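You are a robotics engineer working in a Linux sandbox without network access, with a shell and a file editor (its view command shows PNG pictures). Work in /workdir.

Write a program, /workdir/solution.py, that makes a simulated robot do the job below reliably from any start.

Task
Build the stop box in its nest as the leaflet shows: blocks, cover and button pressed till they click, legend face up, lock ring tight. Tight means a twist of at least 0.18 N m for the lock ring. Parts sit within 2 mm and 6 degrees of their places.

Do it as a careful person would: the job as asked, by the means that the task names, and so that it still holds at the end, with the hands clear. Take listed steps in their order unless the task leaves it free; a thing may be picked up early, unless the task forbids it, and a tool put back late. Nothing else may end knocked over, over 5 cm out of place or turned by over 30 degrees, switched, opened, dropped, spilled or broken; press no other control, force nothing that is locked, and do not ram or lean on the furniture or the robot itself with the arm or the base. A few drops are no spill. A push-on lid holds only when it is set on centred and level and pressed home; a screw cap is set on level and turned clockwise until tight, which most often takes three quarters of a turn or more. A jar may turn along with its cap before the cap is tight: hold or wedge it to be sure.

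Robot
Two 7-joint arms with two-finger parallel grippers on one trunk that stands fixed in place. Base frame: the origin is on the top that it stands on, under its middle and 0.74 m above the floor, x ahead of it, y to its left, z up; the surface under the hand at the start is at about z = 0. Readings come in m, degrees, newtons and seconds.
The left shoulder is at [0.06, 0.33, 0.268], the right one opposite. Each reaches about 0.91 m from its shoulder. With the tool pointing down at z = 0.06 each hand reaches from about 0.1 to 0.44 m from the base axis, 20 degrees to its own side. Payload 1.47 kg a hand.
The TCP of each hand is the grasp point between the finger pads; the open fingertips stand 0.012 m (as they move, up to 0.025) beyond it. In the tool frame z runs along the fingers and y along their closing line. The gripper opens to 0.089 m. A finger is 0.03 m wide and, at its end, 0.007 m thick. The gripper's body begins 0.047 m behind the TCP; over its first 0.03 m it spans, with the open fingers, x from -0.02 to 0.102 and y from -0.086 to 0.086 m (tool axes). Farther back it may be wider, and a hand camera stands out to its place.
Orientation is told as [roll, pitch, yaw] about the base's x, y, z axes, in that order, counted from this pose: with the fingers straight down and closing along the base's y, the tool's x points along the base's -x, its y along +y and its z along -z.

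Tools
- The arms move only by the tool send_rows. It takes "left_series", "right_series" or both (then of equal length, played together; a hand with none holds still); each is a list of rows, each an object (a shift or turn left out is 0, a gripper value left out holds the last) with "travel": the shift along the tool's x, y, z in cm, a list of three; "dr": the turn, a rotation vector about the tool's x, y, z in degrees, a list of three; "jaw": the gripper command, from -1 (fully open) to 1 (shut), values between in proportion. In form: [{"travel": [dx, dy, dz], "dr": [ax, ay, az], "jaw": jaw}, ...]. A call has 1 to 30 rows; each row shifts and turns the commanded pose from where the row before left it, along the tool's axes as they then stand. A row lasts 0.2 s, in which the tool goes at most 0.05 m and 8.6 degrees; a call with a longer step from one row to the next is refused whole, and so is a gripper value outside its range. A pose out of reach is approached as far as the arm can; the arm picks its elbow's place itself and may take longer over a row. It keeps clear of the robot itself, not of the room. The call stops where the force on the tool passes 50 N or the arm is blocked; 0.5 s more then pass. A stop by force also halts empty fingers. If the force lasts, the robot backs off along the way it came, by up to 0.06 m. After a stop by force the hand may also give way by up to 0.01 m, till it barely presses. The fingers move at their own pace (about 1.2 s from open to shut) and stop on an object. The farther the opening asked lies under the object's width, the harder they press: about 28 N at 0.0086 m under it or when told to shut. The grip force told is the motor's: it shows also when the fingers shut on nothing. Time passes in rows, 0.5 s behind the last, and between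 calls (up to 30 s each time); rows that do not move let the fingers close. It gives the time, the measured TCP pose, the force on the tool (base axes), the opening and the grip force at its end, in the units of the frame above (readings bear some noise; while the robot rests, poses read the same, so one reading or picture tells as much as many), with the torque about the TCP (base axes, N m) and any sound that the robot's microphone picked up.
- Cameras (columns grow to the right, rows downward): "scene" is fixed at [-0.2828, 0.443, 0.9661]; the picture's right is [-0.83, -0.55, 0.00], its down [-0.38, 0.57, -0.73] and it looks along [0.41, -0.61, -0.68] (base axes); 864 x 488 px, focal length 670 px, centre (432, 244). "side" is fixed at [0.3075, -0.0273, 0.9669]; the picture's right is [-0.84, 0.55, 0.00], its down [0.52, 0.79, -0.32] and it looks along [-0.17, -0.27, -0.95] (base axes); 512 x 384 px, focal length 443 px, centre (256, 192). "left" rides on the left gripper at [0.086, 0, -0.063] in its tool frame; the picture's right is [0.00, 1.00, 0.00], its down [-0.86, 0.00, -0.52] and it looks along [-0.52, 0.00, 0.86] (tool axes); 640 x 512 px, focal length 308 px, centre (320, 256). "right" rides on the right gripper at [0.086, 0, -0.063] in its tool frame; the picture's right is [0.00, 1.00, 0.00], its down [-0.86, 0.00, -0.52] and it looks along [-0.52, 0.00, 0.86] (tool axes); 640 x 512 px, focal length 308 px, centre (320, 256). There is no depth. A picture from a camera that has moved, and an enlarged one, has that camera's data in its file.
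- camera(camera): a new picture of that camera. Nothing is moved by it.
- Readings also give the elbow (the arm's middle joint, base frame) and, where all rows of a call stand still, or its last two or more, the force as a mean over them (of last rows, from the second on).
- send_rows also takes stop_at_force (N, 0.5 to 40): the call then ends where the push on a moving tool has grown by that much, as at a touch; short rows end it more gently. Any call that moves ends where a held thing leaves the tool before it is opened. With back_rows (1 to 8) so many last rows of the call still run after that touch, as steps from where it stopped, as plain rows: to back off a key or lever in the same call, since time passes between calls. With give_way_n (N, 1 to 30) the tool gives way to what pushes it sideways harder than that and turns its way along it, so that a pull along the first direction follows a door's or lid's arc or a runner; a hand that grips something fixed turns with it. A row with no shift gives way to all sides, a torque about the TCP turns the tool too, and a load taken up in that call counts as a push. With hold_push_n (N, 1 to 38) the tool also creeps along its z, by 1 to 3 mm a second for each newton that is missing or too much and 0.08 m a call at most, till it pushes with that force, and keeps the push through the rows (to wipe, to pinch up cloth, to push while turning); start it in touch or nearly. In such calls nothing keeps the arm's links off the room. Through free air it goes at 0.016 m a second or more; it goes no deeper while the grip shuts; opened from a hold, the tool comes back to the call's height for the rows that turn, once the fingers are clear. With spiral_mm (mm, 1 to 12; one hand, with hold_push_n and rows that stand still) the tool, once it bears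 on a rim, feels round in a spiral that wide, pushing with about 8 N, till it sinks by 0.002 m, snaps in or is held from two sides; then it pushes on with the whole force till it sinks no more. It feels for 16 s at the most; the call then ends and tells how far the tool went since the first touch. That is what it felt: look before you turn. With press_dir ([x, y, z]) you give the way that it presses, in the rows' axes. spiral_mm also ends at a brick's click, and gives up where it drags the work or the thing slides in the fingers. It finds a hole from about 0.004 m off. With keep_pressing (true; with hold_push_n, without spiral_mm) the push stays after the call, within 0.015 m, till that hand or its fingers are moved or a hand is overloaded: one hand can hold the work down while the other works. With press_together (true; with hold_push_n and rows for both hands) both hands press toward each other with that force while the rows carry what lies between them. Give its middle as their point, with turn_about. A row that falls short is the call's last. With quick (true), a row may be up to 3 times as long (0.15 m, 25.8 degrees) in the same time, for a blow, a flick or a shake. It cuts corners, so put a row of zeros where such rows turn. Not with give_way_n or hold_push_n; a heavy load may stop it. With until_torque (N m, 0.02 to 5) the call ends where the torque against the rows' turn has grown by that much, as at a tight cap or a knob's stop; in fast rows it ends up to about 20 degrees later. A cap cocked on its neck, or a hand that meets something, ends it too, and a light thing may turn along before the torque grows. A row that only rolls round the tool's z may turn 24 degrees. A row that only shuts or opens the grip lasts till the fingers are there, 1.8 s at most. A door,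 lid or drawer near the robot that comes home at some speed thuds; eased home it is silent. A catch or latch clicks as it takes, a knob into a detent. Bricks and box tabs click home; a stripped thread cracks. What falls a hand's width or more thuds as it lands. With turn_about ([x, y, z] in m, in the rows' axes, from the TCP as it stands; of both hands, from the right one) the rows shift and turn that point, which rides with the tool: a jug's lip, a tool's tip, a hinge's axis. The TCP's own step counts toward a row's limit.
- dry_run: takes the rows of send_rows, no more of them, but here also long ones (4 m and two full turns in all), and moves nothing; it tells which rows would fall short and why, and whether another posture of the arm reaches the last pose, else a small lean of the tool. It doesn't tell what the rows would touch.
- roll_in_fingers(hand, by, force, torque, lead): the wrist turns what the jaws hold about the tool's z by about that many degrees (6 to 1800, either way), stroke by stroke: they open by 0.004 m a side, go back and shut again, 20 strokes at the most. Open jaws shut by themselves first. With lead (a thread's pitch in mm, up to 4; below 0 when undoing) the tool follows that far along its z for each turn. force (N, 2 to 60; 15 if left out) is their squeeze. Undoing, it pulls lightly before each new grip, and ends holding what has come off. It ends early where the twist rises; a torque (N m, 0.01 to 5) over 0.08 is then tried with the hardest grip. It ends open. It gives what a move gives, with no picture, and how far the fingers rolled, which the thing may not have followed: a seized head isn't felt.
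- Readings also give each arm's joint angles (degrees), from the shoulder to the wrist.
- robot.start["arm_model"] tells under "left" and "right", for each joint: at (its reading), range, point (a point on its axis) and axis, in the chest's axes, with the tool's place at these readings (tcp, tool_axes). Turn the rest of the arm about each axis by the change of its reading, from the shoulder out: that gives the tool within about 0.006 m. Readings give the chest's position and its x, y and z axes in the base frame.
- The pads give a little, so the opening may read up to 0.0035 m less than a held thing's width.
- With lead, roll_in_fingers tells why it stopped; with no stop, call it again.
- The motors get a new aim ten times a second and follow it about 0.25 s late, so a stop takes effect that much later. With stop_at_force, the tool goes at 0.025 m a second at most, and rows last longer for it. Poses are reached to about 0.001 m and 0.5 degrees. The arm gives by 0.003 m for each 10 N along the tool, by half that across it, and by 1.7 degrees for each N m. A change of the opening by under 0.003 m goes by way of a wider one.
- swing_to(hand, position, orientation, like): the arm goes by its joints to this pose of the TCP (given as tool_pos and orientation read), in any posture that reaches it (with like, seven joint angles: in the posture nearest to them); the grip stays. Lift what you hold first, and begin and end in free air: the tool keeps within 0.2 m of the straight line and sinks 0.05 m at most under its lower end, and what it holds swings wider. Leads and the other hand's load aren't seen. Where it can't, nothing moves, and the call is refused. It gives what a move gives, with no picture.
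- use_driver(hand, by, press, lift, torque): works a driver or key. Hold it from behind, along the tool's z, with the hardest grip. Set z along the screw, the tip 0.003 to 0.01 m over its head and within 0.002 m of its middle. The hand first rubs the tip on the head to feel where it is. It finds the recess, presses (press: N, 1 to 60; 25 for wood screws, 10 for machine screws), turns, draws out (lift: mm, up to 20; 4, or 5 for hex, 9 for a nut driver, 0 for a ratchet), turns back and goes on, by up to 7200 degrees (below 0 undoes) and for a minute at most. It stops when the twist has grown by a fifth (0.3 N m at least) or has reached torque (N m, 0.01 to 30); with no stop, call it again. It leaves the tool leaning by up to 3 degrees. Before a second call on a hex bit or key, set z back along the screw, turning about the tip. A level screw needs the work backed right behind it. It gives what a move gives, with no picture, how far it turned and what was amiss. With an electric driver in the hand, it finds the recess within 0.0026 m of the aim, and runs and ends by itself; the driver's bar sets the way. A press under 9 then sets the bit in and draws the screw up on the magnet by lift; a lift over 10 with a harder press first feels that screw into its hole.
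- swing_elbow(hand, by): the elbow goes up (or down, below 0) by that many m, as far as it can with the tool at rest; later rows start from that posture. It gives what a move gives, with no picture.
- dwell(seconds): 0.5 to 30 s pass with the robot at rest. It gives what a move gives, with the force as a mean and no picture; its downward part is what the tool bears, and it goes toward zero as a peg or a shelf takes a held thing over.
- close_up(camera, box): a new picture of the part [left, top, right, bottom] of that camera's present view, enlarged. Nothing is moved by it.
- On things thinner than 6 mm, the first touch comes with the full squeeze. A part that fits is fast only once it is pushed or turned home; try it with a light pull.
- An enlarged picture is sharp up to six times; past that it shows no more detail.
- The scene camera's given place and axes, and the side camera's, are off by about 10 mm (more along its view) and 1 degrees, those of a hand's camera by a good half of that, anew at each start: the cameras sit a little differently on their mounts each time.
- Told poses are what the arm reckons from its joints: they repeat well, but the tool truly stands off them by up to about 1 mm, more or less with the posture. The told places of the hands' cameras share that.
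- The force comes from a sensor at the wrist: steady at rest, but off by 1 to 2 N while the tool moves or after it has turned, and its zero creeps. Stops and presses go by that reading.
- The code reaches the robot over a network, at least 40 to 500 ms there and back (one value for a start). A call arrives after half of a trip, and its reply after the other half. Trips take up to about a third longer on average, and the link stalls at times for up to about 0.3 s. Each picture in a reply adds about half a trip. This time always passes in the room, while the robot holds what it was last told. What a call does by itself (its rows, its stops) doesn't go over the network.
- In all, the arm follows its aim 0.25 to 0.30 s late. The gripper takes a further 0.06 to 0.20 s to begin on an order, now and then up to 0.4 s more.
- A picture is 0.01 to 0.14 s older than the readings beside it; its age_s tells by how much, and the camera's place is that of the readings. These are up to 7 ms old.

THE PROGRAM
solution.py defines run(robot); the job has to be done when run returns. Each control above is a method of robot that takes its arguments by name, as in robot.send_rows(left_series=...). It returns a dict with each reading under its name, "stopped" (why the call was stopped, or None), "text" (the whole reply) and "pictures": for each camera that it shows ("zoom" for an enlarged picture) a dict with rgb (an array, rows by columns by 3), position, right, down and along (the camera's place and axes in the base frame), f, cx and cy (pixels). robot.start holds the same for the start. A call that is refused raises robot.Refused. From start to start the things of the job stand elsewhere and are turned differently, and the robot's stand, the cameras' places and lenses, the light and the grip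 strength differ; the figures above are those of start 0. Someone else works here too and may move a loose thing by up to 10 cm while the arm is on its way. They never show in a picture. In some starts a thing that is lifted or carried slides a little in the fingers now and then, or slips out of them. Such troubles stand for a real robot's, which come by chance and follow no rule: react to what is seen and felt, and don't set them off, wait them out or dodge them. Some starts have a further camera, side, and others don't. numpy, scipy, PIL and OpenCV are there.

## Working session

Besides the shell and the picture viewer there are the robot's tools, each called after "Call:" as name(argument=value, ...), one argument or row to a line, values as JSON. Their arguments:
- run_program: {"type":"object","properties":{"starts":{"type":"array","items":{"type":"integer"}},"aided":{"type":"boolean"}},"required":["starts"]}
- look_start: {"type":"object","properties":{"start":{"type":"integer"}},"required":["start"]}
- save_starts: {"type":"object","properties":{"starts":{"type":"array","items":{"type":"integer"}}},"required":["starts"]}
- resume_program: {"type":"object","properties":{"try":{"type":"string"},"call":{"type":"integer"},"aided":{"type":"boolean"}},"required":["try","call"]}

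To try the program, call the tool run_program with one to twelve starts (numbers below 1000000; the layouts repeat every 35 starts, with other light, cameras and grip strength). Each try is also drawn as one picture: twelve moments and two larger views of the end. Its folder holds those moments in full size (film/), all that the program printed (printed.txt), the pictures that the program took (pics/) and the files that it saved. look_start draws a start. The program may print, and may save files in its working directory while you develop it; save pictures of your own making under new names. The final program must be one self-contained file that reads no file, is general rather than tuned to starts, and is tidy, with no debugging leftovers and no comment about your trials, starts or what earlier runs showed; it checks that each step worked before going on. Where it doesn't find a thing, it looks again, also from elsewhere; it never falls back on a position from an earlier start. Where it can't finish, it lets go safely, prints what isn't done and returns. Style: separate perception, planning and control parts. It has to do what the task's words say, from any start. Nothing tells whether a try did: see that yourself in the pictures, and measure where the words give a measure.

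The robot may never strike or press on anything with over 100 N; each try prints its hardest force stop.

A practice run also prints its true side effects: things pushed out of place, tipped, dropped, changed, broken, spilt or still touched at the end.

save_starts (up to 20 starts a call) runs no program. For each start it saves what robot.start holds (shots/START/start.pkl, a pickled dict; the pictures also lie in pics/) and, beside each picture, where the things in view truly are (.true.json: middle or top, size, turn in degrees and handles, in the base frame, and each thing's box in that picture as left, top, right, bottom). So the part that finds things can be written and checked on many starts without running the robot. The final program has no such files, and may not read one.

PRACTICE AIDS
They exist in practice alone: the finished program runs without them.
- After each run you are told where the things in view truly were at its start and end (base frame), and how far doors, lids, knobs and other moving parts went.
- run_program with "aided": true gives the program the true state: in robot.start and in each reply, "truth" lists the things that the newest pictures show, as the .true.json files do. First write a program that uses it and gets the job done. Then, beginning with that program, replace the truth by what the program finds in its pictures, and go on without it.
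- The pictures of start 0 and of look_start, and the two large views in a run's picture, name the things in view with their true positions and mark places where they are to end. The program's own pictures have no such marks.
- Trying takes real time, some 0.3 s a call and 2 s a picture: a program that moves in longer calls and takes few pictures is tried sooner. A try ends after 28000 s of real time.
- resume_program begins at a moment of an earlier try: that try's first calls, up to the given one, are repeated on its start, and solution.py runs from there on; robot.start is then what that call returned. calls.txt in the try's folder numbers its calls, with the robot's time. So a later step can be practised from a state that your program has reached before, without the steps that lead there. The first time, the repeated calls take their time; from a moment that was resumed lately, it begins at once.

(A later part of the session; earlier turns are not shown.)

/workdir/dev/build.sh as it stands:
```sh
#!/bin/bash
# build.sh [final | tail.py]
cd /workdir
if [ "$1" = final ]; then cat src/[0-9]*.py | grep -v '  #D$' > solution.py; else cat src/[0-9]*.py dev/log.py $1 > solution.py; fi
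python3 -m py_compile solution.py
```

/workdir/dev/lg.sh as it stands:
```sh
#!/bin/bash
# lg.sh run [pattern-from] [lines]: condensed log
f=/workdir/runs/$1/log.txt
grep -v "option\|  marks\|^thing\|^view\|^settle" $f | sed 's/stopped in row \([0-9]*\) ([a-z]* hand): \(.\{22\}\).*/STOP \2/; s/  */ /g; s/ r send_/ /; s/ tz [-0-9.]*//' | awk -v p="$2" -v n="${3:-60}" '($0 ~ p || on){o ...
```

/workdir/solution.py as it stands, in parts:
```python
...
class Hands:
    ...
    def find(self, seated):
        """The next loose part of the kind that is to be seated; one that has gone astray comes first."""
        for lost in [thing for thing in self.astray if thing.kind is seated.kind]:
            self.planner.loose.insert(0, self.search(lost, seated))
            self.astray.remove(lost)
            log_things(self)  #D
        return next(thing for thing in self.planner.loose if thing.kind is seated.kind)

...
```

Call:
resume_program(
  try="057_start216",
  call=255,
  aided=true,
)

```text
start 216: the program ran to its end; ended at 556 s after 205 calls; force stops 0; side effects: none; picture: runs/060_start216/film.png
truly, at the start (base frame, m): cable gland middle [0.3, -0.476, 0.01], turned -141.0 degrees; legend plate middle [0.358, -0.06, 0.018], turned -90.0 degrees; stop box cover middle [0.416, -0.531, 0.031], turned 177.0 degrees; lock ring middle [0.443, -0.367, 0.005], turned 49.0 degrees; mushroom button middle [0.203, -0.612, 0.014], turned 114.0 degrees; red contact block middle [0.413, -0.2, 0.022], turned 102.0 degrees; green contact block middle [0.187, -0.25, 0.022], turned 130.0 degrees; red contact block middle [0.255, -0.28, 0.022], turned -97.0 degrees; stop box base middle [0.333, -0.365, 0.021], turned -90.0 degrees; worn brake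 disc middle [0.283, 0.09, 0.008], turned -80.0 degrees; joint cover middle [0.323, 0.225, 0.083], turned -90.0 degrees; safety goggles middle [0.518, -0.88, 0.257], turned -80.0 degrees; leaflet middle [0.625, -0.328, 0.133], turned -91.0 degrees
truly, at the end (base frame, m): cable gland middle [0.3, -0.476, 0.01], turned -141.0 degrees; legend plate middle [0.358, -0.06, 0.018], turned -90.0 degrees; stop box cover middle [0.416, -0.531, 0.031], turned 177.0 degrees; lock ring middle [0.443, -0.367, 0.005], turned 49.0 degrees; mushroom button middle [0.203, -0.612, 0.014], turned 114.0 degrees; red contact block middle [0.333, -0.349, 0.032], turned -90.0 degrees; green contact block middle [0.333, -0.365, 0.032], turned 90.0 degrees; red contact block middle [0.333, -0.381, 0.032], turned -90.0 degrees; stop box base middle [0.333, -0.365, 0.021], turned -90.0 degrees; leaflet middle [0.625, -0.328, 0.133], turned -91.0 degrees; joint cover middle [0.323, 0.225, 0.083], turned -90.0 degrees
Trying again: the red block slipped out of the fingers.
```

```bash
cd /workdir; grep -E "^(GRASP|MISHAP|locate|NOT FREE|HEAVY|PUT|FAULT|SLIPPED|DRAG|LEAD)|heard" runs/060_start216/log.txt | cut -c1-150 | sed 's/  */ /g' | head -12; cd dev; (echo 'FAULT_SEED=12; FAULT_KINDS=["red block","green block","ring"]; FAULT_COUNT=3; FAULT_WHEN=(2,3,3,4,4,5,6,9,10,11)'; cat t_fault.py) > /tmp/tail.py; ./build.sh /tmp/tail.py
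```

```text
LEAD red block [ 301. -333. 15.]
locate red block 0.32 flat 0.26 [ 333.08 -348.3 32.19] lean 0.2 180.0
LEAD red block [ 216.56 -122.37 3. ]
locate red block 1.86 flat 1.85 [ 219.41 -125.38 6.55] lean 90.5 90.0
GRASP red block right [ 197.49 -125.45 6.05 -57.42] lean 90 tool [ 223.08 -125.4 26.94 0.12] tilt 15 34 50 False cost 14
PUT ASIDE [ 241.13 -128.98 2.54 -40.02] lean 3 False
LEAD red block [ 240.31 -128.22 15. ]
locate red block 1.81 flat 1.82 [ 241.07 -128.86 22.13] lean 0.1 0.0
GRASP red block right [ 241.07 -128.86 0. -39.68] lean 0 tool [ 246.46 -133.33 54.36 -39.68] tilt 0 34 49 True cost -15
SLIPPED red block
MISHAP the red block slipped out of the fingers
LEAD red block [ 241.17 -128.94 15. ]
```

Call:
run_program(
  starts=[223,224,225,226,227,228,229,230,231,232,233,234],
  aided=true,
)

```text
start 223: the program ran to its end; ended at 1013 s after 640 calls; force stops 0; side effects: none; picture: runs/061_start223/film.png
truly, at the start (base frame, m): cable gland middle [0.415, -0.449, 0.01], turned 143.0 degrees; legend plate middle [0.358, -0.06, 0.018], turned -90.0 degrees; stop box cover middle [0.216, -0.34, 0.031], turned 14.0 degrees; lock ring middle [0.322, -0.581, 0.005], turned -43.0 degrees; mushroom button middle [0.194, -0.578, 0.014], turned -103.0 degrees; red contact block middle [0.171, -0.247, 0.022], turned -128.0 degrees; green contact block middle [0.401, -0.164, 0.022], turned 54.0 degrees; red contact block middle [0.369, -0.257, 0.022], turned 50.0 degrees; joint cover middle [0.323, 0.225, 0.083], turned -90.0 degrees; leaflet middle [0.622, 0.295, 0.133], turned -90.0 degrees; leaflet middle [0.601, -0.32, 0.133], turned -87.0 degrees; worn brake disc middle [0.283, 0.09, 0.008], turned -80.0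 degrees
truly, at the end (base frame, m): cable gland middle [0.333, -0.41, 0.025], turned -91.0 degrees; legend plate middle [0.333, -0.365, 0.064], turned -91.0 degrees; stop box cover middle [0.333, -0.365, 0.06], turned 0.0 degrees; lock ring middle [0.333, -0.365, 0.07], turned 94.0 degrees; mushroom button middle [0.333, -0.365, 0.093], turned -178.0 degrees; green contact block middle [0.333, -0.365, 0.032], turned -90.0 degrees; red contact block middle [0.333, -0.349, 0.032], turned -90.0 degrees; stop box base middle [0.333, -0.365, 0.021], turned -91.0 degrees; leaflet middle [0.601, -0.32, 0.133], turned -87.0 degrees; joint cover middle [0.323, 0.225, 0.083], turned -90.0 degrees
Trying again: the red block slipped out of the fingers.
Trying again: the cover is no longer where it was.
Trying again: the ring slipped out of the fingers.

start 224: the program ran to its end; ended at 754 s after 616 calls; force stops 0; side effects: none; picture: runs/061_start224/film.png
truly, at the start (base frame, m): cable gland middle [0.288, 0.205, 0.01], turned 169.0 degrees; legend plate middle [0.258, 0.14, 0.018], turned -90.0 degrees; stop box cover middle [0.188, -0.303, 0.031], turned -10.0 degrees; lock ring middle [0.331, -0.261, 0.005], turned -158.0 degrees; mushroom button middle [0.125, -0.051, 0.014], turned 151.0 degrees; red contact block middle [0.103, 0.107, 0.022], turned 16.0 degrees; green contact block middle [0.083, -0.172, 0.022], turned 64.0 degrees; red contact block middle [0.203, -0.017, 0.022], turned 132.0 degrees; leaflet middle [0.509, -0.184, 0.133], turned -88.0 degrees; safety goggles middle [0.418, -0.68, 0.257], turned -80.0 degrees; stop box base middle [0.233, -0.165, 0.021], turned -90.0 degrees; top tool cabinet drawer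 middle [0.316, -0.83, 0.123], slid to 0.0 (shut 0.0, open 0.375)
truly, at the end (base frame, m): cable gland middle [0.233, -0.21, 0.025], turned -91.0 degrees; legend plate middle [0.233, -0.165, 0.064], turned -91.0 degrees; stop box cover middle [0.233, -0.165, 0.06], turned 0.0 degrees; lock ring middle [0.233, -0.165, 0.07], turned 164.0 degrees; mushroom button middle [0.233, -0.165, 0.093], turned -134.0 degrees; red contact block middle [0.233, -0.149, 0.032], turned -90.0 degrees; green contact block middle [0.233, -0.165, 0.032], turned 89.0 degrees; red contact block middle [0.233, -0.181, 0.032], turned -91.0 degrees; stop box base middle [0.233, -0.165, 0.021], turned -91.0 degrees; joint cover middle [0.223, 0.425, 0.083], turned -90.0 degrees; leaflet middle [0.509, -0.184, 0.133], turned -88.0 degrees; leaflet middle [0.522, 0.495, 0.133], turned -90.0 degrees
truly, parts that move: top tool cabinet drawer slides from 0 (shut) to 375 (open) mm: 0 at the start, 0 to 0 on the way, 0 at the end
Trying again: the green block slipped out of the fingers.
Trying again: the red block slipped out of the fingers.

start 225: the program ran to its end; ended at 644 s after 475 calls; force stops 0; side effects: none; picture: runs/061_start225/film.png
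truly, at the start (base frame, m): cable gland middle [0.309, -0.196, 0.01], turned 89.0 degrees; legend plate middle [0.308, 0.19, 0.018], turned -90.0 degrees; stop box cover middle [0.291, -0.301, 0.031], turned 26.0 degrees; lock ring middle [0.393, -0.151, 0.005], turned -153.0 degrees; mushroom button middle [0.225, 0.033, 0.014], turned -46.0 degrees; red contact block middle [0.204, 0.138, 0.022], turned 72.0 degrees; green contact block middle [0.373, -0.057, 0.022], turned -167.0 degrees; red contact block middle [0.277, 0.271, 0.022], turned -37.0 degrees; leaflet middle [0.567, -0.142, 0.133], turned -92.0 degrees; safety goggles middle [0.468, -0.63, 0.257], turned -80.0 degrees; stop box base middle [0.283, -0.115, 0.021], turned -90.0 degrees
truly, at the end (base frame, m): cable gland middle [0.284, -0.159, 0.025], turned -90.0 degrees; legend plate middle [0.283, -0.114, 0.064], turned -90.0 degrees; stop box cover middle [0.283, -0.115, 0.06], turned 0.0 degrees; lock ring middle [0.283, -0.115, 0.07], turned 149.0 degrees; mushroom button middle [0.283, -0.115, 0.093], turned -54.0 degrees; red contact block middle [0.283, -0.131, 0.032], turned -90.0 degrees; green contact block middle [0.283, -0.115, 0.032], turned -90.0 degrees; red contact block middle [0.283, -0.099, 0.032], turned 90.0 degrees; stop box base middle [0.283, -0.115, 0.021], turned -90.0 degrees; joint cover middle [0.273, 0.475, 0.083], turned -90.0 degrees; leaflet middle [0.567, -0.142, 0.133], turned -92.0 degrees; leaflet middle [0.572, 0.545, 0.133], turned -90.0 degrees; worn brake disc middle [0.233, 0.34, 0.008], turned -80.0 degrees
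truly, parts that move: top tool cabinet drawer slides from 0 (shut) to 375 (open) mm: 0 at the start, 0 to 0 on the way, 0 at the end
Trying again: the red block slipped out of the fingers.
Trying again: the ring slipped out of the fingers.
Stopped: a part does not click home. Not done: button.

start 226: the program ran to its end; ended at 972 s after 831 calls; force stops 0; side effects: none; picture: runs/061_start226/film.png
truly, at the start (base frame, m): cable gland middle [0.383, -0.066, 0.01], turned -30.0 degrees; legend plate middle [0.308, 0.19, 0.018], turned -90.0 degrees; stop box cover middle [0.252, -0.291, 0.031], turned 65.0 degrees; lock ring middle [0.341, -0.206, 0.005], turned 45.0 degrees; mushroom button middle [0.062, -0.2, 0.014], turned 73.0 degrees; red contact block middle [0.385, 0.186, 0.022], turned -125.0 degrees; green contact block middle [0.376, -0.12, 0.022], turned -111.0 degrees; red contact block middle [0.235, -0.006, 0.022], turned 37.0 degrees; safety goggles middle [0.468, -0.63, 0.257], turned -80.0 degrees; leaflet middle [0.563, -0.093, 0.133], turned -93.0 degrees; stop box base middle [0.283, -0.115, 0.021], turned -90.0 degrees; top tool cabinet drawer middle [0.366, -0.78, 0.123], slid to 0.0 (shut 0.0, open 0.375); second tool cabinet drawer middle [0.366, -0.78, 0.015], slid to 0.0 (shut 0.0, open 0.375)
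truly, at the end (base frame, m): cable gland middle [0.283, -0.16, 0.025], turned -91.0 degrees; legend plate middle [0.283, -0.115, 0.064], turned -91.0 degrees; stop box cover middle [0.283, -0.115, 0.06], turned 89.0 degrees; lock ring middle [0.283, -0.115, 0.07], turned 159.0 degrees; mushroom button middle [0.283, -0.115, 0.093], turned 55.0 degrees; red contact block middle [0.283, -0.099, 0.032], turned 89.0 degrees; green contact block middle [0.283, -0.115, 0.032], turned -91.0 degrees; red contact block middle [0.283, -0.131, 0.032], turned -91.0 degrees; stop box base middle [0.283, -0.115, 0.021], turned -91.0 degrees; joint cover middle [0.273, 0.475, 0.083], turned -90.0 degrees; leaflet middle [0.563, -0.093, 0.133], turned -93.0 degrees; leaflet middle [0.572, 0.545, 0.133], turned -90.0 degrees; worn brake disc middle [0.233, 0.34, 0.008], turned -80.0 degrees
truly, parts that move: top tool cabinet drawer slides from 0 (shut) to 375 (open) mm: 0 at the start, 0 to 0 on the way, 0 at the end; second tool cabinet drawer slides from 0 (shut) to 375 (open) mm: 0 at the start, 0 to 0 on the way, 0 at the end
Trying again: the red block slipped out of the fingers.
Trying again: the red block slipped out of the fingers.
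Trying again: the green block slipped out of the fingers.
Trying again: the ring slipped out of the fingers.
Trying again: the button slipped out of the fingers.

start 227: the program ran to its end; ended at 1855 s after 1149 calls; force stops 0; side effects: none; picture: runs/061_start227/film.png
truly, at the start (base frame, m): cable gland middle [0.279, -0.037, 0.01], turned 146.0 degrees; legend plate middle [0.358, -0.06, 0.018], turned -90.0 degrees; stop box cover middle [0.182, -0.293, 0.031], turned -154.0 degrees; lock ring middle [0.339, -0.481, 0.005], turned 67.0 degrees; mushroom button middle [0.251, -0.478, 0.014], turned -111.0 degrees; red contact block middle [0.225, -0.389, 0.022], turned 16.0 degrees; green contact block middle [0.369, -0.243, 0.022], turned -170.0 degrees; red contact block middle [0.45, 0.024, 0.022], turned 156.0 degrees; worn brake disc middle [0.283, 0.09, 0.008], turned -80.0 degrees; joint cover middle [0.323, 0.225, 0.083], turned -90.0 degrees; leaflet middle [0.594, -0.324, 0.133], turned -99.0 degrees; stop box base middle [0.333, -0.365, 0.021], turned -90.0 degrees; leaflet middle [0.622, 0.295, 0.133], turned -90.0 degrees
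truly, at the end (base frame, m): cable gland middle [0.333, -0.41, 0.025], turned -91.0 degrees; legend plate middle [0.333, -0.365, 0.064], turned -91.0 degrees; stop box cover middle [0.333, -0.365, 0.06], turned 180.0 degrees; lock ring middle [0.333, -0.365, 0.07], turned -165.0 degrees; mushroom button middle [0.333, -0.365, 0.093], turned -67.0 degrees; red contact block middle [0.333, -0.381, 0.032], turned -90.0 degrees; green contact block middle [0.333, -0.365, 0.032], turned 89.0 degrees; red contact block middle [0.333, -0.349, 0.032], turned 90.0 degrees; stop box base middle [0.333, -0.365, 0.021], turned -91.0 degrees; leaflet middle [0.594, -0.324, 0.133], turned -99.0 degrees; joint cover middle [0.323, 0.225, 0.083], turned -90.0 degrees
Trying again: the red block slipped out of the fingers.
Trying again: the green block slipped out of the fingers.
Trying again: the ring slipped out of the fingers.

start 228: the program ran to its end; ended at 980 s after 794 calls; force stops 0; side effects: none; picture: runs/061_start228/film.png
truly, at the start (base frame, m): cable gland middle [0.205, -0.295, 0.01], turned 9.0 degrees; legend plate middle [0.358, -0.06, 0.018], turned -90.0 degrees; stop box cover middle [0.335, -0.228, 0.031], turned -144.0 degrees; lock ring middle [0.206, -0.371, 0.005], turned 134.0 degrees; mushroom button middle [0.463, -0.231, 0.014], turned 23.0 degrees; red contact block middle [0.477, -0.145, 0.022], turned -29.0 degrees; green contact block middle [0.516, 0.023, 0.022], turned 73.0 degrees; red contact block middle [0.197, -0.24, 0.022], turned 22.0 degrees; stop box base middle [0.333, -0.365, 0.021], turned -90.0 degrees; joint cover middle [0.323, 0.225, 0.083], turned -90.0 degrees; worn brake disc middle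 [0.283, 0.09, 0.008], turned -80.0 degrees; leaflet middle [0.623, -0.289, 0.133], turned -90.0 degrees; safety goggles middle [0.518, -0.88, 0.257], turned -80.0 degrees; leaflet middle [0.622, 0.295, 0.133], turned -90.0 degrees
truly, at the end (base frame, m): cable gland middle [0.333, -0.409, 0.025], turned -90.0 degrees; legend plate middle [0.333, -0.365, 0.064], turned -91.0 degrees; stop box cover middle [0.333, -0.365, 0.06], turned 180.0 degrees; lock ring middle [0.333, -0.365, 0.07], turned 173.0 degrees; mushroom button middle [0.333, -0.365, 0.093], turned 101.0 degrees; red contact block middle [0.333, -0.349, 0.032], turned 90.0 degrees; green contact block middle [0.333, -0.365, 0.032], turned 90.0 degrees; red contact block middle [0.333, -0.381, 0.032], turned -90.0 degrees; stop box base middle [0.333, -0.365, 0.021], turned -90.0 degrees; leaflet middle [0.623, -0.289, 0.133], turned -90.0 degrees; joint cover middle [0.323, 0.225, 0.083], turned -90.0 degrees
Trying again: the green block slipped out of the fingers.
Trying again: the red block slipped out of the fingers.
Trying again: the button slipped out of the fingers.
Trying again: the button slipped out of the fingers.

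start 229: the program ran to its end; ended at 627 s after 547 calls; force stops 0; side effects: none; picture: runs/061_start229/film.png
truly, at the start (base frame, m): cable gland middle [0.362, -0.237, 0.01], turned -28.0 degrees; legend plate middle [0.358, -0.06, 0.018], turned -90.0 degrees; stop box cover middle [0.242, -0.18, 0.031], turned -126.0 degrees; lock ring middle [0.466, -0.446, 0.005], turned -140.0 degrees; mushroom button middle [0.238, -0.627, 0.014], turned -179.0 degrees; red contact block middle [0.433, -0.229, 0.022], turned -151.0 degrees; green contact block middle [0.227, -0.515, 0.022], turned 122.0 degrees; red contact block middle [0.172, -0.37, 0.022], turned -8.0 degrees; joint cover middle [0.323, 0.225, 0.083], turned -90.0 degrees; worn brake disc middle [0.283, 0.09, 0.008], turned -80.0 degrees; leaflet middle [0.622, 0.295, 0.133], turned -90.0 degrees; leaflet middle [0.628, -0.314, 0.133], turned -92.0 degrees
truly, at the end (base frame, m): cable gland middle [0.333, -0.41, 0.025], turned -91.0 degrees; legend plate middle [0.333, -0.365, 0.064], turned -91.0 degrees; stop box cover middle [0.333, -0.365, 0.06], turned 179.0 degrees; lock ring middle [0.333, -0.365, 0.07], turned 33.0 degrees; mushroom button middle [0.333, -0.365, 0.093], turned 122.0 degrees; red contact block middle [0.333, -0.349, 0.032], turned -91.0 degrees; green contact block middle [0.333, -0.365, 0.032], turned 89.0 degrees; red contact block middle [0.333, -0.381, 0.032], turned 89.0 degrees; stop box base middle [0.333, -0.365, 0.021], turned -91.0 degrees; leaflet middle [0.628, -0.314, 0.133], turned -92.0 degrees; joint cover middle [0.323, 0.225, 0.083], turned -90.0 degrees
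truly, parts that move: second tool cabinet drawer slides from 0 (shut) to 375 (open) mm: 0 at the start, 0 to 0 on the way, 0 at the end
Trying again: the red block slipped out of the fingers.

start 230: the program ran to its end; ended at 2090 s after 1573 calls; force stops 0; side effects: none; picture: runs/061_start230/film.png
truly, at the start (base frame, m): cable gland middle [0.174, -0.375, 0.01], turned -138.0 degrees; legend plate middle [0.358, -0.06, 0.018], turned -90.0 degrees; stop box cover middle [0.292, -0.483, 0.031], turned -103.0 degrees; lock ring middle [0.325, -0.227, 0.005], turned -4.0 degrees; mushroom button middle [0.453, -0.465, 0.014], turned 139.0 degrees; red contact block middle [0.233, -0.324, 0.022], turned 83.0 degrees; green contact block middle [0.202, -0.228, 0.022], turned -171.0 degrees; red contact block middle [0.433, -0.251, 0.022], turned 74.0 degrees; leaflet middle [0.598, -0.373, 0.133], turned -89.0 degrees; stop box base middle [0.333, -0.365, 0.021], turned -90.0 degrees; worn brake disc middle [0.283, 0.09, 0.008], turned -80.0 degrees; joint cover middle [0.323, 0.225, 0.083], turned -90.0 degrees; leaflet middle [0.622, 0.295, 0.133], turned -90.0 degrees
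truly, at the end (base frame, m): cable gland middle [0.333, -0.41, 0.025], turned -91.0 degrees; legend plate middle [0.333, -0.365, 0.064], turned -91.0 degrees; stop box cover middle [0.333, -0.365, 0.06], turned -1.0 degrees; lock ring middle [0.333, -0.365, 0.07], turned 169.0 degrees; mushroom button middle [0.333, -0.365, 0.093], turned -57.0 degrees; red contact block middle [0.333, -0.381, 0.032], turned -91.0 degrees; green contact block middle [0.333, -0.365, 0.032], turned 89.0 degrees; red contact block middle [0.333, -0.349, 0.032], turned -90.0 degrees; stop box base middle [0.333, -0.365, 0.021], turned -91.0 degrees; leaflet middle [0.598, -0.373, 0.133], turned -89.0 degrees; joint cover middle [0.323, 0.225, 0.083], turned -90.0 degrees
Trying again: the red block slipped out of the fingers.
Trying again: the red block had to be drawn away from the wall of the box.
Trying again: the green block slipped out of the fingers.
Trying again: the gland slipped out of the fingers.
Trying again: the gland slipped out of the fingers.
Trying again: the ring slipped out of the fingers.
Trying again: the thread of the ring did not catch.
Trying again: the ring slipped out of the fingers.
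Trying again: the thread of the ring did not catch.
Trying again: the ring slipped out of the fingers.
Trying again: the thread of the ring did not catch.
Trying again: the ring slipped out of the fingers.

start 231: the program ran to its end; ended at 866 s after 672 calls; force stops 0; side effects: none; picture: runs/061_start231/film.png
truly, at the start (base frame, m): cable gland middle [0.366, -0.209, 0.01], turned -144.0 degrees; legend plate middle [0.358, -0.06, 0.018], turned -90.0 degrees; stop box cover middle [0.281, -0.231, 0.031], turned 18.0 degrees; lock ring middle [0.414, -0.472, 0.005], turned 12.0 degrees; mushroom button middle [0.23, -0.54, 0.014], turned 77.0 degrees; red contact block middle [0.21, -0.404, 0.022], turned 30.0 degrees; green contact block middle [0.128, -0.063, 0.022], turned 173.0 degrees; red contact block middle [0.296, -0.086, 0.022], turned -33.0 degrees; stop box base middle [0.333, -0.365, 0.021], turned -90.0 degrees; leaflet middle [0.611, -0.235, 0.133], turned -92.0 degrees; joint cover middle [0.323, 0.225, 0.083], turned -90.0 degrees; worn brake disc middle [0.283, 0.09, 0.008], turned -80.0 degrees; leaflet middle [0.622, 0.295, 0.133], turned -90.0 degrees
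truly, at the end (base frame, m): cable gland middle [0.333, -0.41, 0.025], turned -91.0 degrees; legend plate middle [0.333, -0.365, 0.064], turned -91.0 degrees; stop box cover middle [0.333, -0.365, 0.06], turned -1.0 degrees; lock ring middle [0.333, -0.365, 0.07], turned 19.0 degrees; mushroom button middle [0.333, -0.365, 0.093], turned 105.0 degrees; green contact block middle [0.333, -0.365, 0.032], turned 89.0 degrees; red contact block middle [0.333, -0.381, 0.032], turned -91.0 degrees; stop box base middle [0.333, -0.365, 0.021], turned -91.0 degrees; leaflet middle [0.611, -0.235, 0.133], turned -92.0 degrees; joint cover middle [0.323, 0.225, 0.083], turned -90.0 degrees
Trying again: the green block slipped out of the fingers.
Trying again: the red block slipped out of the fingers.
Trying again: the fingers did not get hold of the gland.

start 232: the program ran to its end; ended at 1242 s after 930 calls; force stops 0; side effects: none; picture: runs/061_start232/film.png
truly, at the start (base frame, m): cable gland middle [0.226, -0.388, 0.01], turned -85.0 degrees; legend plate middle [0.358, -0.06, 0.018], turned -90.0 degrees; stop box cover middle [0.364, -0.585, 0.031], turned 20.0 degrees; lock ring middle [0.412, -0.376, 0.005], turned 127.0 degrees; mushroom button middle [0.38, -0.483, 0.014], turned -59.0 degrees; red contact block middle [0.169, -0.454, 0.022], turned -170.0 degrees; green contact block middle [0.337, -0.184, 0.022], turned -103.0 degrees; red contact block middle [0.245, -0.251, 0.022], turned 170.0 degrees; leaflet middle [0.589, -0.261, 0.133], turned -88.0 degrees; stop box base middle [0.333, -0.365, 0.021], turned -90.0 degrees; joint cover middle [0.323, 0.225, 0.083], turned -90.0 degrees; leaflet middle [0.622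, 0.295, 0.133], turned -90.0 degrees
truly, at the end (base frame, m): cable gland middle [0.332, -0.41, 0.025], turned -91.0 degrees; legend plate middle [0.333, -0.365, 0.064], turned -91.0 degrees; stop box cover middle [0.333, -0.365, 0.06], turned -91.0 degrees; lock ring middle [0.333, -0.365, 0.07], turned -147.0 degrees; mushroom button middle [0.333, -0.365, 0.093], turned -30.0 degrees; red contact block middle [0.333, -0.381, 0.032], turned 89.0 degrees; green contact block middle [0.333, -0.365, 0.032], turned 90.0 degrees; red contact block middle [0.333, -0.349, 0.032], turned 89.0 degrees; stop box base middle [0.333, -0.365, 0.021], turned -91.0 degrees; leaflet middle [0.589, -0.261, 0.133], turned -88.0 degrees; joint cover middle [0.323, 0.225, 0.083], turned -90.0 degrees
truly, parts that move: top tool cabinet drawer slides from 0 (shut) to 375 (open) mm: 0 at the start, 0 to 0 on the way, 0 at the end
Trying again: the red block slipped out of the fingers.
Trying again: the ring slipped out of the fingers.

start 233: the program ran to its end; ended at 1384 s after 998 calls; force stops 0; side effects: none; picture: runs/061_start233/film.png
truly, at the start (base frame, m): cable gland middle [0.452, -0.072, 0.01], turned -66.0 degrees; legend plate middle [0.358, -0.06, 0.018], turned -90.0 degrees; stop box cover middle [0.2, -0.164, 0.031], turned 109.0 degrees; lock ring middle [0.239, -0.477, 0.005], turned 179.0 degrees; mushroom button middle [0.365, -0.246, 0.014], turned 75.0 degrees; red contact block middle [0.381, -0.468, 0.022], turned -107.0 degrees; green contact block middle [0.294, -0.23, 0.022], turned 162.0 degrees; red contact block middle [0.108, -0.019, 0.022], turned -9.0 degrees; leaflet middle [0.538, -0.37, 0.133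], turned -94.0 degrees; stop box base middle [0.333, -0.365, 0.021], turned -90.0 degrees; joint cover middle [0.323, 0.225, 0.083], turned -90.0 degrees; worn brake disc middle [0.283, 0.09, 0.008], turned -80.0 degrees; safety goggles middle [0.518, -0.88, 0.257], turned -80.0 degrees; leaflet middle [0.622, 0.295, 0.133], turned -90.0 degrees
truly, at the end (base frame, m): cable gland middle [0.333, -0.41, 0.025], turned -91.0 degrees; legend plate middle [0.333, -0.365, 0.064], turned -91.0 degrees; stop box cover middle [0.333, -0.365, 0.06], turned 89.0 degrees; lock ring middle [0.333, -0.365, 0.07], turned -145.0 degrees; mushroom button middle [0.333, -0.365, 0.093], turned 12.0 degrees; red contact block middle [0.333, -0.349, 0.032], turned 89.0 degrees; green contact block middle [0.333, -0.365, 0.032], turned 89.0 degrees; red contact block middle [0.333, -0.381, 0.032], turned -91.0 degrees; stop box base middle [0.333, -0.365, 0.021], turned -91.0 degrees; leaflet middle [0.539, -0.375, 0.133], turned -94.0 degrees; joint cover middle [0.323, 0.225, 0.083], turned -90.0 degrees
Trying again: the red block slipped out of the fingers.
Trying again: the red block slipped out of the fingers.
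Trying again: the red block slipped out of the fingers.
Trying again: the red block had to be drawn away from the wall of the box.
Trying again: the red block had to be drawn away from the wall of the box.
Trying again: the red block slipped out of the fingers.
Trying again: the green block slipped out of the fingers.
Trying again: the green block slipped out of the fingers.
Trying again: the green block slipped out of the fingers.
Trying again: the ring slipped out of the fingers.

start 234: the program ran to its end; ended at 1423 s after 971 calls; force stops 0; side effects: none; picture: runs/061_start234/film.png
truly, at the start (base frame, m): cable gland middle [0.307, -0.228, 0.01], turned 163.0 degrees; legend plate middle [0.358, -0.06, 0.018], turned -90.0 degrees; stop box cover middle [0.407, -0.513, 0.031], turned -76.0 degrees; lock ring middle [0.394, -0.218, 0.005], turned 175.0 degrees; mushroom button middle [0.212, -0.249, 0.014], turned 91.0 degrees; red contact block middle [0.227, -0.079, 0.022], turned 54.0 degrees; green contact block middle [0.169, -0.112, 0.022], turned 36.0 degrees; red contact block middle [0.38, -0.134, 0.022], turned 45.0 degrees; leaflet middle [0.595, -0.274, 0.133], turned -93.0 degrees; worn brake disc middle [0.283, 0.09, 0.008], turned -80.0 degrees; joint cover middle [0.323, 0.225, 0.083], turned -90.0 degrees; stop box base middle [0.333, -0.365, 0.021], turned -90.0 degrees; leaflet middle [0.622, 0.295, 0.133], turned -90.0 degrees; safety goggles middle [0.518, -0.88, 0.257], turned -80.0 degrees
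truly, at the end (base frame, m): cable gland middle [0.333, -0.41, 0.025], turned -91.0 degrees; legend plate middle [0.333, -0.365, 0.064], turned -91.0 degrees; stop box cover middle [0.333, -0.365, 0.06], turned -1.0 degrees; lock ring middle [0.333, -0.365, 0.07], turned 84.0 degrees; mushroom button middle [0.333, -0.365, 0.093], turned 58.0 degrees; red contact block middle [0.333, -0.349, 0.032], turned -91.0 degrees; green contact block middle [0.333, -0.365, 0.032], turned -90.0 degrees; red contact block middle [0.333, -0.381, 0.032], turned -91.0 degrees; stop box base middle [0.333, -0.365, 0.021], turned -91.0 degrees; leaflet middle [0.595, -0.274, 0.133], turned -93.0 degrees; joint cover middle [0.323, 0.225, 0.083], turned -90.0 degrees
Trying again: the green block slipped out of the fingers.
Trying again: the fingers did not get hold of the green block.
Trying again: the red block slipped out of the fingers.
Trying again: the gland is no longer where it was.
Trying again: the ring slipped out of the fingers.
Trying again: the thread of the ring did not catch.
```

```bash
cd /workdir; grep -E "^(MISHAP|NOT FREE|HEAVY|FAULT|SLIPPED|DRAG|STEP|insert|press|ENG|tighten)|heard" runs/061_start225/log.txt | cut -c1-150 | sed 's/  */ /g' | head -70; grep -E "^(GRASP|MISHAP|PUT|FAULT|SLIPPED|STEP)" runs/061_start227/log.txt | cut -c1-150 | sed 's/  */ /g' | head -50
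```

```text
FAULTS {'red block': 4, 'green block': 9, 'ring': 3}
STEP red block
FAULT red block [ 283. -105.1 127.7 -90. ]
SLIPPED red block
MISHAP the red block slipped out of the fingers
press 2 at 0.3
 125.9 r send_ 13 [ 282.9 -104.8 75.3 -89.8] F [-0.1 -0.1 0.7] tz 0.0 gap 14.0 0.1 J [-13 5 159 134] heard: snap stopped in row 3 (right hand
press 3 at -0.6
STEP green block
 171.9 r send_ 26 [ 282.7 -123. 65.4 -89.8] F [-0.1 0.3 -1. ] tz 0.0 gap 34.0 25.2 J [-13 5 162 131] heard: snap stopped in row 26 (right ha
insert [0 0] short by 1.5
STEP red block
 213.7 r send_ 26 [ 282.7 -138.4 65.1 -89.8] F [ 0. 0.8 -0.5] tz 0.0 gap 34.0 25.4 J [-15 5 164 129] heard: snap stopped in row 26 (right ha
insert [0 0] short by 0.7
STEP gland
insert [0 0] short by 17.3
press 5 at 0.5
STEP cover
insert [0 0] short by 4.1
insert [-0.75 -0. ] short by 4.1
 316.2 r send_ 5 [ 282.8 -114.5 61.3 0.3] F [ 1.1 0.4 -0.7] tz -0.03 gap 68.1 24.0 J [-11 2 161 43] heard: snap stopped in row 5 (right ha
insert [0.75 0. ] short by 0.7
STEP legend
insert [0 0] short by 4.3
STEP ring
FAULT ring [ 282.2 -114.7 150.1 45.1]
SLIPPED ring
MISHAP the ring slipped out of the fingers
press 2 at 0.2
tighten 0.01 0.29 0.0
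STEP button
insert [0 0] short by 3.7
press 2 at 0.5
press 3 at 0.5
press 3 at 0.4
press 4 at 0.4
press 4 at 0.6
press 6 at 0.6
press 8 at 0.6
press 2 at 0.4
press 3 at 0.4
press 3 at 0.4
press 4 at 0.4
press 4 at 0.4
press 6 at 0.5
press 8 at 0.4
press 4 at -12.6
press 8 at -12.4
press 12 at -12.4
press 16 at -12.4
press 22 at -12.4
press 4 at 0.7
press 8 at 0.6
press 12 at 0.6
press 16 at 0.4
press 22 at -0.6
FAULTS {'red block': 2, 'green block': 5, 'ring': 3}
STEP red block
GRASP red block right [450.74 24.56 0. 156. ] lean 0 tool [457.14 21.71 54.36 -24. ] tilt 0 34 49 True cost -15
FAULT red block [455.5 20.7 150.3 -23.4]
SLIPPED red block
MISHAP the red block slipped out of the fingers
GRASP red block right [454.63 21.87 -0. -23.57] lean 0 tool [461.05 19.07 54.36 -23.57] tilt 0 34 49 True cost -15
STEP green block
GRASP green block right [ 369.14 -241.51 0. 12. ] lean 0 tool [ 375.98 -240.05 54.36 12. ] tilt 0 34 49 True cost -15
FAULT green block [ 332.6 -371.4 113.2 -89.7]
SLIPPED green block
MISHAP the green block slipped out of the fingers
GRASP green block right [ 332.28 -365.18 44. -90.36] lean 180 tool [ 332.19 -380.13 52.74 -90.36] tilt 15 34 42 False cost 103
PUT ASIDE [ 257.04 -141.67 12.03 141.93] lean 93 False
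GRASP green block right [ 232.06 -122.17 6.05 136.94] lean 90 tool [ 251.92 -138.32 26.94 -39.11] tilt 15 34 50 False cost 14
PUT ASIDE [ 225.23 -128.48 0.43 139.81] lean 3 False
GRASP green block right [ 225.61 -128.11 0. -39.23] lean 0 tool [ 231.04 -132.54 54.36 -39.23] tilt 0 34 49 True cost -15
STEP red block
GRASP red block right [ 226.12 -387.96 0. 12. ] lean 0 tool [ 227.73 -395.52 48.87 -78. ] tilt 15 12 28 False cost 5
PUT ASIDE [ 288.63 -223.62 -0.2 109.9 ] lean 0 True
GRASP red block right [ 288.63 -223.62 0. 109.9 ] lean 0 tool [ 286.25 -217.04 54.36 109.9 ] tilt 0 34 49 True cost -15
STEP gland
GRASP gland right [291.1 -43.66 0. 144. ] lean 0 tool [284.22 -38.67 34.3 -36. ] tilt 0 26.2 41.2 True cost -13
STEP cover
GRASP cover right [ 180.85 -293.03 0. 27. ] lean 0 tool [ 191.15 -287.79 36.09 27. ] tilt 15 68 84 False cost 5
PUT ASIDE [ 288.6 -224.68 0.12 19.9 ] lean 0 True
GRASP cover right [ 288.6 -224.68 0. 19.9 ] lean 0 tool [ 288.6 -224.68 31.89 19.9 ] tilt 0 68 83 True cost -16
STEP legend
GRASP legend right [358.2 -58.2 16. -89.92] lean 0 tool [358.2 -58.2 34.65 0.08] tilt 0 58 73 True cost -3
STEP ring
GRASP ring right [ 340.97 -478.41 0. 0. ] lean 0 tool [ 340.97 -478.41 26.44 -45. ] tilt 0 32.8 47.8 True cost -16
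FAULT ring [ 332.2 -364.5 149.6 0.3]
SLIPPED ring
MISHAP the ring slipped out of the fingers
GRASP ring right [ 333.3 -361.09 73.76 -62.43] lean 53 tool [ 338.08 -377.48 97.82 -67.87] tilt 4 32.8 48.8 False cost 28
PUT ASIDE [ 351.83 -511.59 8.44 -0.08] lean 0 False
GRASP ring right [ 356.5 -516.58 0. -64.07] lean 0 tool [ 356.5 -516.58 26.45 -34.07] tilt 0 32.8 47.8 True cost -16
STEP button
GRASP button right [ 250.49 -476.56 0. 0. ] lean 0 tool [ 250.49 -476.56 32.87 -45. ] tilt 0 39.6 54.6 True cost -16
```

```bash
cd /workdir; dev/lg.sh 061_start225 "^STEP button" 62; grep -c heard runs/061_start225/log.txt; awk '/^ +[0-9]/{t=$1; if (p && t-p>20) print p, t, $0; p=t}' runs/061_start227/log.txt | cut -c1-100 | head -30
```

```text
STEP button
GRASP button right [222.9 35.59 0. 0. ] lean 0 tool [222.9 35.59 32.87 60. ] tilt 0 39.6 54.6 True cost -16
 543.1  1 [ 282.9 -114.6 150.1 31.5] F [ 0.1 -0.1 0.1] gap 43.9 0.0 J [-26 4 155 10]
 544.5  1 [ 282.6 -114.9 150. 31.5] F [0.2 0. 0.3] gap 55.2 0.0 J [-26 4 155 10]
 546.1 r swing 0 [222.9 35.9 150.1 60. ] F [0.2 0. 0.1] gap 55.2 0.1 J [ -7 0 138 6]
 547.7  3 [222.8 35. 87.5 60. ] F [0.1 0.1 0.1] gap 55.2 0.1 J [ 0 1 142 6]
fit button [-0.31 0.36 -0. 0. -0. -0. ] 0.99
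truth button err [-0.41 -0.05 -0. ] yaw 46.0 tilt 0 lean 0.0 [0.0, 0.028]
 550.8 r dwell 0 [222.9 35.1 88. 59.9] F [-0.3 0. 0. ] gap 55.2 0.0 J [ 0 1 142 6]
 551.8  1 [225. 32.9 87.9 59.9] F [-0.1 -0.1 -0.1] gap 55.2 0.0 J [ 0 1 143 6]
 555.1  13 [224.8 32.9 33.1 59.9] F [0. 0. 0.1] gap 55.2 0.1 J [ 9 1 144 6]
 556.7  1 [224.7 32.8 33. 59.9] F [-0.1 -0.2 0.3] gap 39.6 22.5 J [ 9 1 144 6]
 558.0  3 [224.7 32.6 37.7 59.9] F [ 0.1 -0.1 -0.3] gap 39.6 22.9 J [ 8 1 144 6]
 559.6  4 [224.6 32.8 87.4 59.9] F [ 0.2 -0.1 -0.2] gap 39.6 23.0 J [ 0 2 143 6]
 561.3  3 [224.8 32.8 150. 59.9] F [ 0. 0.1 -0.2] gap 39.6 22.6 J [ -8 2 139 5]
 563.5 r swing 0 [ 282.9 -114.3 151.8 44.9] F [ 0.4 0.1 -0.3] gap 39.6 23.1 J [-26 1 155 -1]
 564.9  3 [ 283.2 -113.8 137. 44.9] F [-0.1 -0.1 0. ] gap 39.6 22.7 J [-24 1 156 -1]
fit button [-0.17 0.13 -1.12 -0.01 0.26 -0. ] 0.96
ASKEW button 0.3 [-0.17 0.13 15.74]
box [-0.37 0.23 0. ] yaw -0.5 [0.97]
truth button err [-0.79 -0.02 0.12] yaw 46.1 tilt 1 lean 0.1 [0.104, 0.133]
AIMERR button part [-0.58 -0.55 -0.12] box [ 0.02 -0.38] rel [0.6 0.16]
 567.4 r dwell 0 [ 283.3 -113.8 137.3 44.9] F [-0.2 0. 0. ] gap 39.6 22.8 J [-24 1 156 -1]
 568.5  1 [ 282.6 -114.6 137.4 44.4] F [-0.1 -0.1 -0.1] gap 39.6 22.6 J [-24 1 156 -1]
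 571.7  12 [ 282.6 -114.3 114.6 44.4] F [-0.1 -0.2 -0.2] gap 39.6 22.3 J [-21 1 158 -1]
insert [0 0] short by 3.7
 573.1  1 [ 282.6 -114.4 114.6 44.4] F [-0.1 -0.2 -0.2] gap 52.0 0.1 J [-21 1 158 -1]
 574.6  3 [ 282.2 -114.7 149.4 44.4] F [ 0. -0.1 -0.3] gap 52.0 0.0 J [-26 1 155 -1]
truth button err [-0.19 0.62 0. ] yaw -30.9 tilt 0 lean 0.0 [0.079, 0.107]
fit button [-0.5 -0.52 0.71 0. -0. 0. ] 0.99
 577.0  1 [ 282.2 -114.7 149.1 44.4] F [-0.1 0. -0.2] gap 0.0 20.1 J [-26 1 155 -1]
 579.2  3 [ 283.1 -113.7 137.4 43.9] F [-0.4 -0.3 -0.1] gap 0.0 20.0 J [-24 2 156 0]
 581.6  18 [ 282.8 -114.3 131.7 43.9] F [0.4 0.2 0.6] gap 0.0 20.1 J [-23 2 157 0] STOP the force on the tool 
press 2 at 0.5
 582.8  13 [ 282.9 -114.2 131.7 43.9] F [-0.3 -0.2 0.5] gap 0.0 20.8 J [-23 2 157 0] STOP the force on the tool 
press 3 at 0.5
 584.3  13 [ 283.2 -113.9 131.6 43.9] F [0.1 0.1 0.7] gap 0.0 21.7 J [-23 2 156 0] STOP the force on the tool 
press 3 at 0.4
 585.8  13 [ 283. -114.1 131.6 43.9] F [-0.3 -0.1 1.3] gap 0.0 21.9 J [-23 2 157 0] STOP the force on the tool 
press 4 at 0.4
 587.2  13 [ 283.6 -113.7 131.8 43.9] F [-0.2 0. 0.9] gap 0.0 21.9 J [-23 2 156 0] STOP the force on the tool 
press 4 at 0.6
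 588.9  13 [ 283.5 -113.8 131.8 43.9] F [-0.2 0.2 1.1] gap 0.0 21.8 J [-23 2 156 0] STOP the force on the tool 
press 6 at 0.6
 590.8  13 [ 283.7 -113.7 131.8 44. ] F [-0.8 -0.9 1.4] gap 0.0 21.9 J [-23 2 157 0] STOP the force on the tool 
press 8 at 0.6
 591.9  2 [ 283. -114.3 161.4 44. ] F [ 0.3 -0.3 0. ] gap 0.0 20.5 J [-27 2 154 -1]
 594.0  1 [ 283.1 -114.2 161.2 44. ] F [ 0.1 -0.2 -0.1] gap 61.6 0.0 J [-27 2 154 -1]
 595.0 r swing 0 [ 282.8 -114.4 150.3 45. ] F [-0.1 -0.2 0.1] gap 61.6 0.0 J [-26 2 155 -2]
 596.4  2 [ 283. -114.2 108.6 44.9] F [ 0. -0.1 0.6] gap 61.6 0.1 J [-20 2 158 -2]
 597.4  1 [ 282.7 -114.5 108.4 45. ] F [ 0.1 -0.2 -0.1] gap 61.6 0.0 J [-20 2 159 -2]
 598.8  3 [ 282.7 -114.6 88.4 45. ] F [-0.1 0. 0.2] gap 61.6 0.0 J [-16 2 160 -2]
 601.0  18 [ 283. -114.1 82.7 44.9] F [0.1 0.1 0.7] gap 61.6 0.3 J [-15 2 160 -2] STOP the force on the tool 
press 2 at 0.4
 602.2  13 [ 282.9 -114.1 82.7 44.9] F [ 0. -0.2 0.5] gap 61.6 0.0 J [-15 2 160 -2] STOP the force on the tool 
press 3 at 0.4
 603.5  13 [ 283. -114. 82.7 45. ] F [-0.2 -0.2 0.4] gap 61.6 0.2 J [-15 2 160 -2] STOP the force on the tool 
press 3 at 0.4
 604.9  13 [ 283.1 -113.9 82.7 45. ] F [ 0.2 -0.2 0.8] gap 61.6 0.0 J [-15 2 160 -2] STOP the force on the tool 
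press 4 at 0.4
 606.5  13 [ 283.1 -114. 82.7 45. ] F [-0.2 -0.4 0.8] gap 61.6 0.3 J [-15 2 160 -2] STOP the force on the tool 
press 4 at 0.4
4
```

```bash
cd /workdir; dev/lg.sh 061_start225 "^STEP button" 120 | tail -n +70; for r in runs/061_* runs/057_*; do echo $r $(awk '/^STEP button/{on=1} on && /heard|^insert|^press/' $r/log.txt | sed 's/  */ /g' | cut -d' ' -f1-9,20-30 | grep -o "^insert.*\|^press.*\|heard: [a-z, ]\{4\}\|send_ [0-9]*" | tail -7 | tr '\n' ';' | cut -c1-170); done
```

```text
 619.2  18 [ 282.2 -114.8 118.6 44.1] F [ 0.3 -0.3 -0.3] gap 39.1 26.7 J [-22 3 158 -1]
press 4 at -12.6
 620.2  1 [ 282.2 -114.8 118.8 44.1] F [-0.1 0. -0.2] gap 39.1 26.8 J [-22 3 158 -1]
press 8 at -12.4
 621.3  1 [ 282.2 -114.8 118.8 44.1] F [ 0. 0.1 -0.2] gap 39.1 27.7 J [-22 3 158 -1]
press 12 at -12.4
 622.3  1 [ 282.2 -114.8 118.8 44.1] F [ 0. -0.1 -0.2] gap 39.1 26.8 J [-22 3 158 -1]
press 16 at -12.4
 623.2  1 [ 282.3 -114.8 118.8 44.1] F [ 0. -0.1 -0.2] gap 39.1 26.9 J [-22 3 158 -1]
press 22 at -12.4
 624.5  2 [ 283. -115.5 149.5 44.1] F [0.1 0. 0.1] gap 39.1 26.8 J [-26 3 155 -1]
 626.1  1 [ 282.7 -115.2 149.1 44.1] F [0.1 0. 0.1] gap 62.1 0.0 J [-26 3 155 -1]
 628.4  8 [ 282.5 -115.2 87.7 45.1] F [0.1 0.1 0.6] gap 62.1 0.1 J [-16 3 160 -2]
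 630.9  18 [ 283.1 -114.9 83. 45.1] F [-0.2 -0.5 0.7] gap 62.1 0.4 J [-15 3 160 -2] STOP the force on the tool 
press 4 at 0.7
 632.8  13 [ 283.2 -114.7 82.9 45.1] F [-0.4 -0.3 1.7] gap 62.1 0.5 J [-15 3 160 -2] STOP the force on the tool 
press 8 at 0.6
 635.0  13 [ 283.1 -114.7 82.9 45.2] F [-0.7 -1.2 2.4] gap 62.1 0.2 J [-15 3 160 -2] STOP the force on the tool 
press 12 at 0.6
 637.6  13 [ 282.8 -114.4 82.7 45.2] F [-0.9 -1.3 4. ] gap 61.2 0.6 J [-15 3 160 -2] STOP the force on the tool 
press 16 at 0.4
 640.8  13 [ 282.8 -114.2 81.7 45.4] F [ 0. 0.4 -0.2] gap 67.6 0.1 J [-15 3 160 -2] STOP the force on the tool 
press 22 at -0.6
 641.9  2 [ 282.1 -114.6 111.2 44.9] F [ 0. 0.2 -0.1] gap 62.1 0.2 J [-20 4 158 -2]
 643.9  6 [ 282.3 -115. 259.7 44.9] F [ 0. 0.3 -0.1] gap 62.1 0.1 J [-33 3 142 -2]
real time 771
runs/061_start223 insert [0 0] short by 3.4;press 2 at 0.5;press 3 at 0.5;send_ 13;heard: snap;press 3 at 0.5;
runs/061_start224 insert [0 0] short by 9.5;insert [-0.75 -0. ] short by 2.8;press 2 at 0.5;send_ 13;heard: snap;press 3 at 0.6;
runs/061_start225 press 16 at -12.4;press 22 at -12.4;press 4 at 0.7;press 8 at 0.6;press 12 at 0.6;press 16 at 0.4;press 22 at -0.6;
runs/061_start226 insert [0 0] short by 9.3;insert [-0.75 -0. ] short by 3.5;press 2 at 0.7;send_ 13;heard: snap;press 3 at 0.7;
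runs/061_start227 press 3 at 0.5;press 4 at 0.5;press 4 at 0.5;press 6 at 0.5;press 8 at 0.5;send_ 2;heard: snap;
runs/061_start228 insert [0 0] short by 3.3;press 2 at 0.5;press 3 at 0.5;press 3 at 0.5;send_ 13;heard: snap;press 4 at 0.2;
runs/061_start229 insert [0 0] short by 2.4;press 2 at 0.4;send_ 13;heard: snap;press 3 at 0.4;
runs/061_start230 insert [0 0] short by 3.2;press 2 at 0.4;press 3 at 0.4;press 3 at 0.4;send_ 13;heard: snap;press 4 at 0.4;
runs/061_start231 insert [0 0] short by 3.3;send_ 18;heard: snap;press 2 at 0.4;
runs/061_start232 insert [0 0] short by 2.3;send_ 18;heard: snap;press 2 at 0.4;
runs/061_start233 insert [0 0] short by 3.0;press 2 at 0.9;send_ 13;heard: snap;press 3 at 0.9;
runs/061_start234 insert [0 0] short by 2.3;press 2 at 0.4;send_ 13;heard: snap;press 3 at 0.4;
runs/057_start211 insert [0 0] short by 9.9;insert [-0.75 -0. ] short by 3.5;press 2 at 0.8;send_ 13;heard: snap;press 3 at 0.8;
runs/057_start212 insert [0 0] short by 2.7;press 2 at -0.0;press 3 at 0.1;press 3 at 0.1;send_ 13;heard: snap;press 4 at 0.1;
runs/057_start213
runs/057_start214 insert [0 0] short by 3.1;press 2 at 0.3;press 3 at 0.3;send_ 13;heard: snap;press 3 at 0.4;
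runs/057_start215 send_ 18;heard: snap;press 2 at 0.3;
runs/057_start216
runs/057_start217 send_ 18;heard: snap;press 2 at 0.6;
runs/057_start218 press 3 at 0.8;press 4 at 0.7;press 4 at 0.7;press 6 at 0.7;send_ 13;heard: snap;press 8 at 0.8;
runs/057_start219 insert [0 0] short by 2.8;send_ 18;heard: snap;press 2 at 0.5;
runs/057_start220 press 3 at 0.8;press 4 at 0.8;press 4 at 0.8;press 6 at 0.8;press 8 at 0.8;send_ 2;heard: snap;
runs/057_start221 press 3 at 0.5;press 4 at 0.5;press 4 at 0.5;press 6 at 0.5;press 8 at 0.5;send_ 2;heard: snap;
runs/057_start222 insert [0 0] short by 3.5;press 2 at 0.7;press 3 at 0.7;send_ 13;heard: snap;press 3 at 0.7;
```

```bash
cd /workdir; grep -n "z=79" dev/e*.py | cut -c1-220; for r in runs/0*/solution.py; do grep -A1 "z=79" $r | tr -d '\n' | sed 's/  */ /g' | cut -c1-170; echo " ${r:5:3}"; done | uniq | awk '{k=$0; sub(/ [0-9]+$/,"",k); if(k!=p) print; p=k}' | head -20; python3 - <<'EOF'
import glob,re,collections
C=collections.Counter()
for f in sorted(glob.glob('runs/0[3-6]*/log.txt')):
    t=open(f).read()
    if 'STEP button' not in t: continue
    t=t[t.rindex('STEP button'):]
    if 'press' not in t and 'snap' not in t: continue
    i=t.find('heard: snap')
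    if i<0: C['none']+=1; print(f); continue
    line=t[t.rfind('\n',0,i):i]
    n=len(re.findall(r'^press',t[:i],re.M))
    C[(n,line.split()[3])]+=1
print(sorted(C.items(),key=str))
EOF
```

```text
dev/e41.py:128:'''        button = self.place(Seat(kind, shift(z=79), side=self.outward, clear=25, short_by=6, opening=52, lowest=3))''',
dev/e41.py:129:'''        button = self.place(Seat(kind, shift(z=79), side=self.outward, clear=25, short_by=6, opening=52, lowest=3,
 button = self.place(Seat(kind, shift(z=79), side=self.outward, clear=25, short_by=6, opening=52, lowest=3)) self.click_home(hand_at(0, 0, 107, self.outward), 0)
 029
 button = self.place(Seat(kind, shift(z=79), side=self.outward, clear=25, short_by=6, opening=52, lowest=3)) self.click_home(hand_at(0, 0, 107, self.outward), 0)
 029
 button = self.place(Seat(kind, shift(z=79), side=self.outward, clear=25, short_by=6, opening=52, lowest=3)) self.click_home(hand_at(0, 0, 107, self.outward), 0)
 029
 button = self.place(Seat(kind, shift(z=79), side=self.outward, clear=25, short_by=6, opening=52, lowest=3)) self.click_home(hand_at(0, 0, 107, self.outward), 0)
 029
 button = self.place(Seat(kind, shift(z=79), side=self.outward, clear=25, short_by=6, opening=52, lowest=3)) self.click_home(hand_at(0, 0, 107, self.outward), 0)
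 029
 button = self.place(Seat(kind, shift(z=79), side=self.outward, clear=25, short_by=6, opening=52, lowest=3)) self.click_home(hand_at(0, 0, 107, self.outward), 0)
 029
 button = self.place(Seat(kind, shift(z=79), side=self.outward, clear=25, short_by=6, opening=52, lowest=3)) self.click_home(hand_at(0, 0, 107, self.outward), 0)
 029
 button = self.place(Seat(kind, shift(z=79), side=self.outward, clear=25, short_by=6, opening=52, lowest=3)) self.click_home(hand_at(0, 0, 107, self.outward), 0)
 029
 button = self.place(Seat(kind, shift(z=79), side=self.outward, clear=25, short_by=6, opening=52, lowest=3)) self.click_home(hand_at(0, 0, 107, self.outward), 0)
 030
 button = self.place(Seat(kind, shift(z=79), side=self.outward, clear=25, short_by=6, opening=52, lowest=3)) self.click_home(hand_at(0, 0, 107, self.outward), 0)
 030
runs/061_start225/log.txt
[('none', 1), ((0, '18'), 35), ((1, '12'), 3), ((1, '13'), 28), ((16, '13'), 1), ((2, '12'), 1), ((2, '13'), 22), ((3, '12'), 1), ((3, '13'), 8), ((4, '13'), 5), ((5, '13'), 4), ((6, '13'), 2), ((6, '14'), 1), ((7, '2'), 12)]
```

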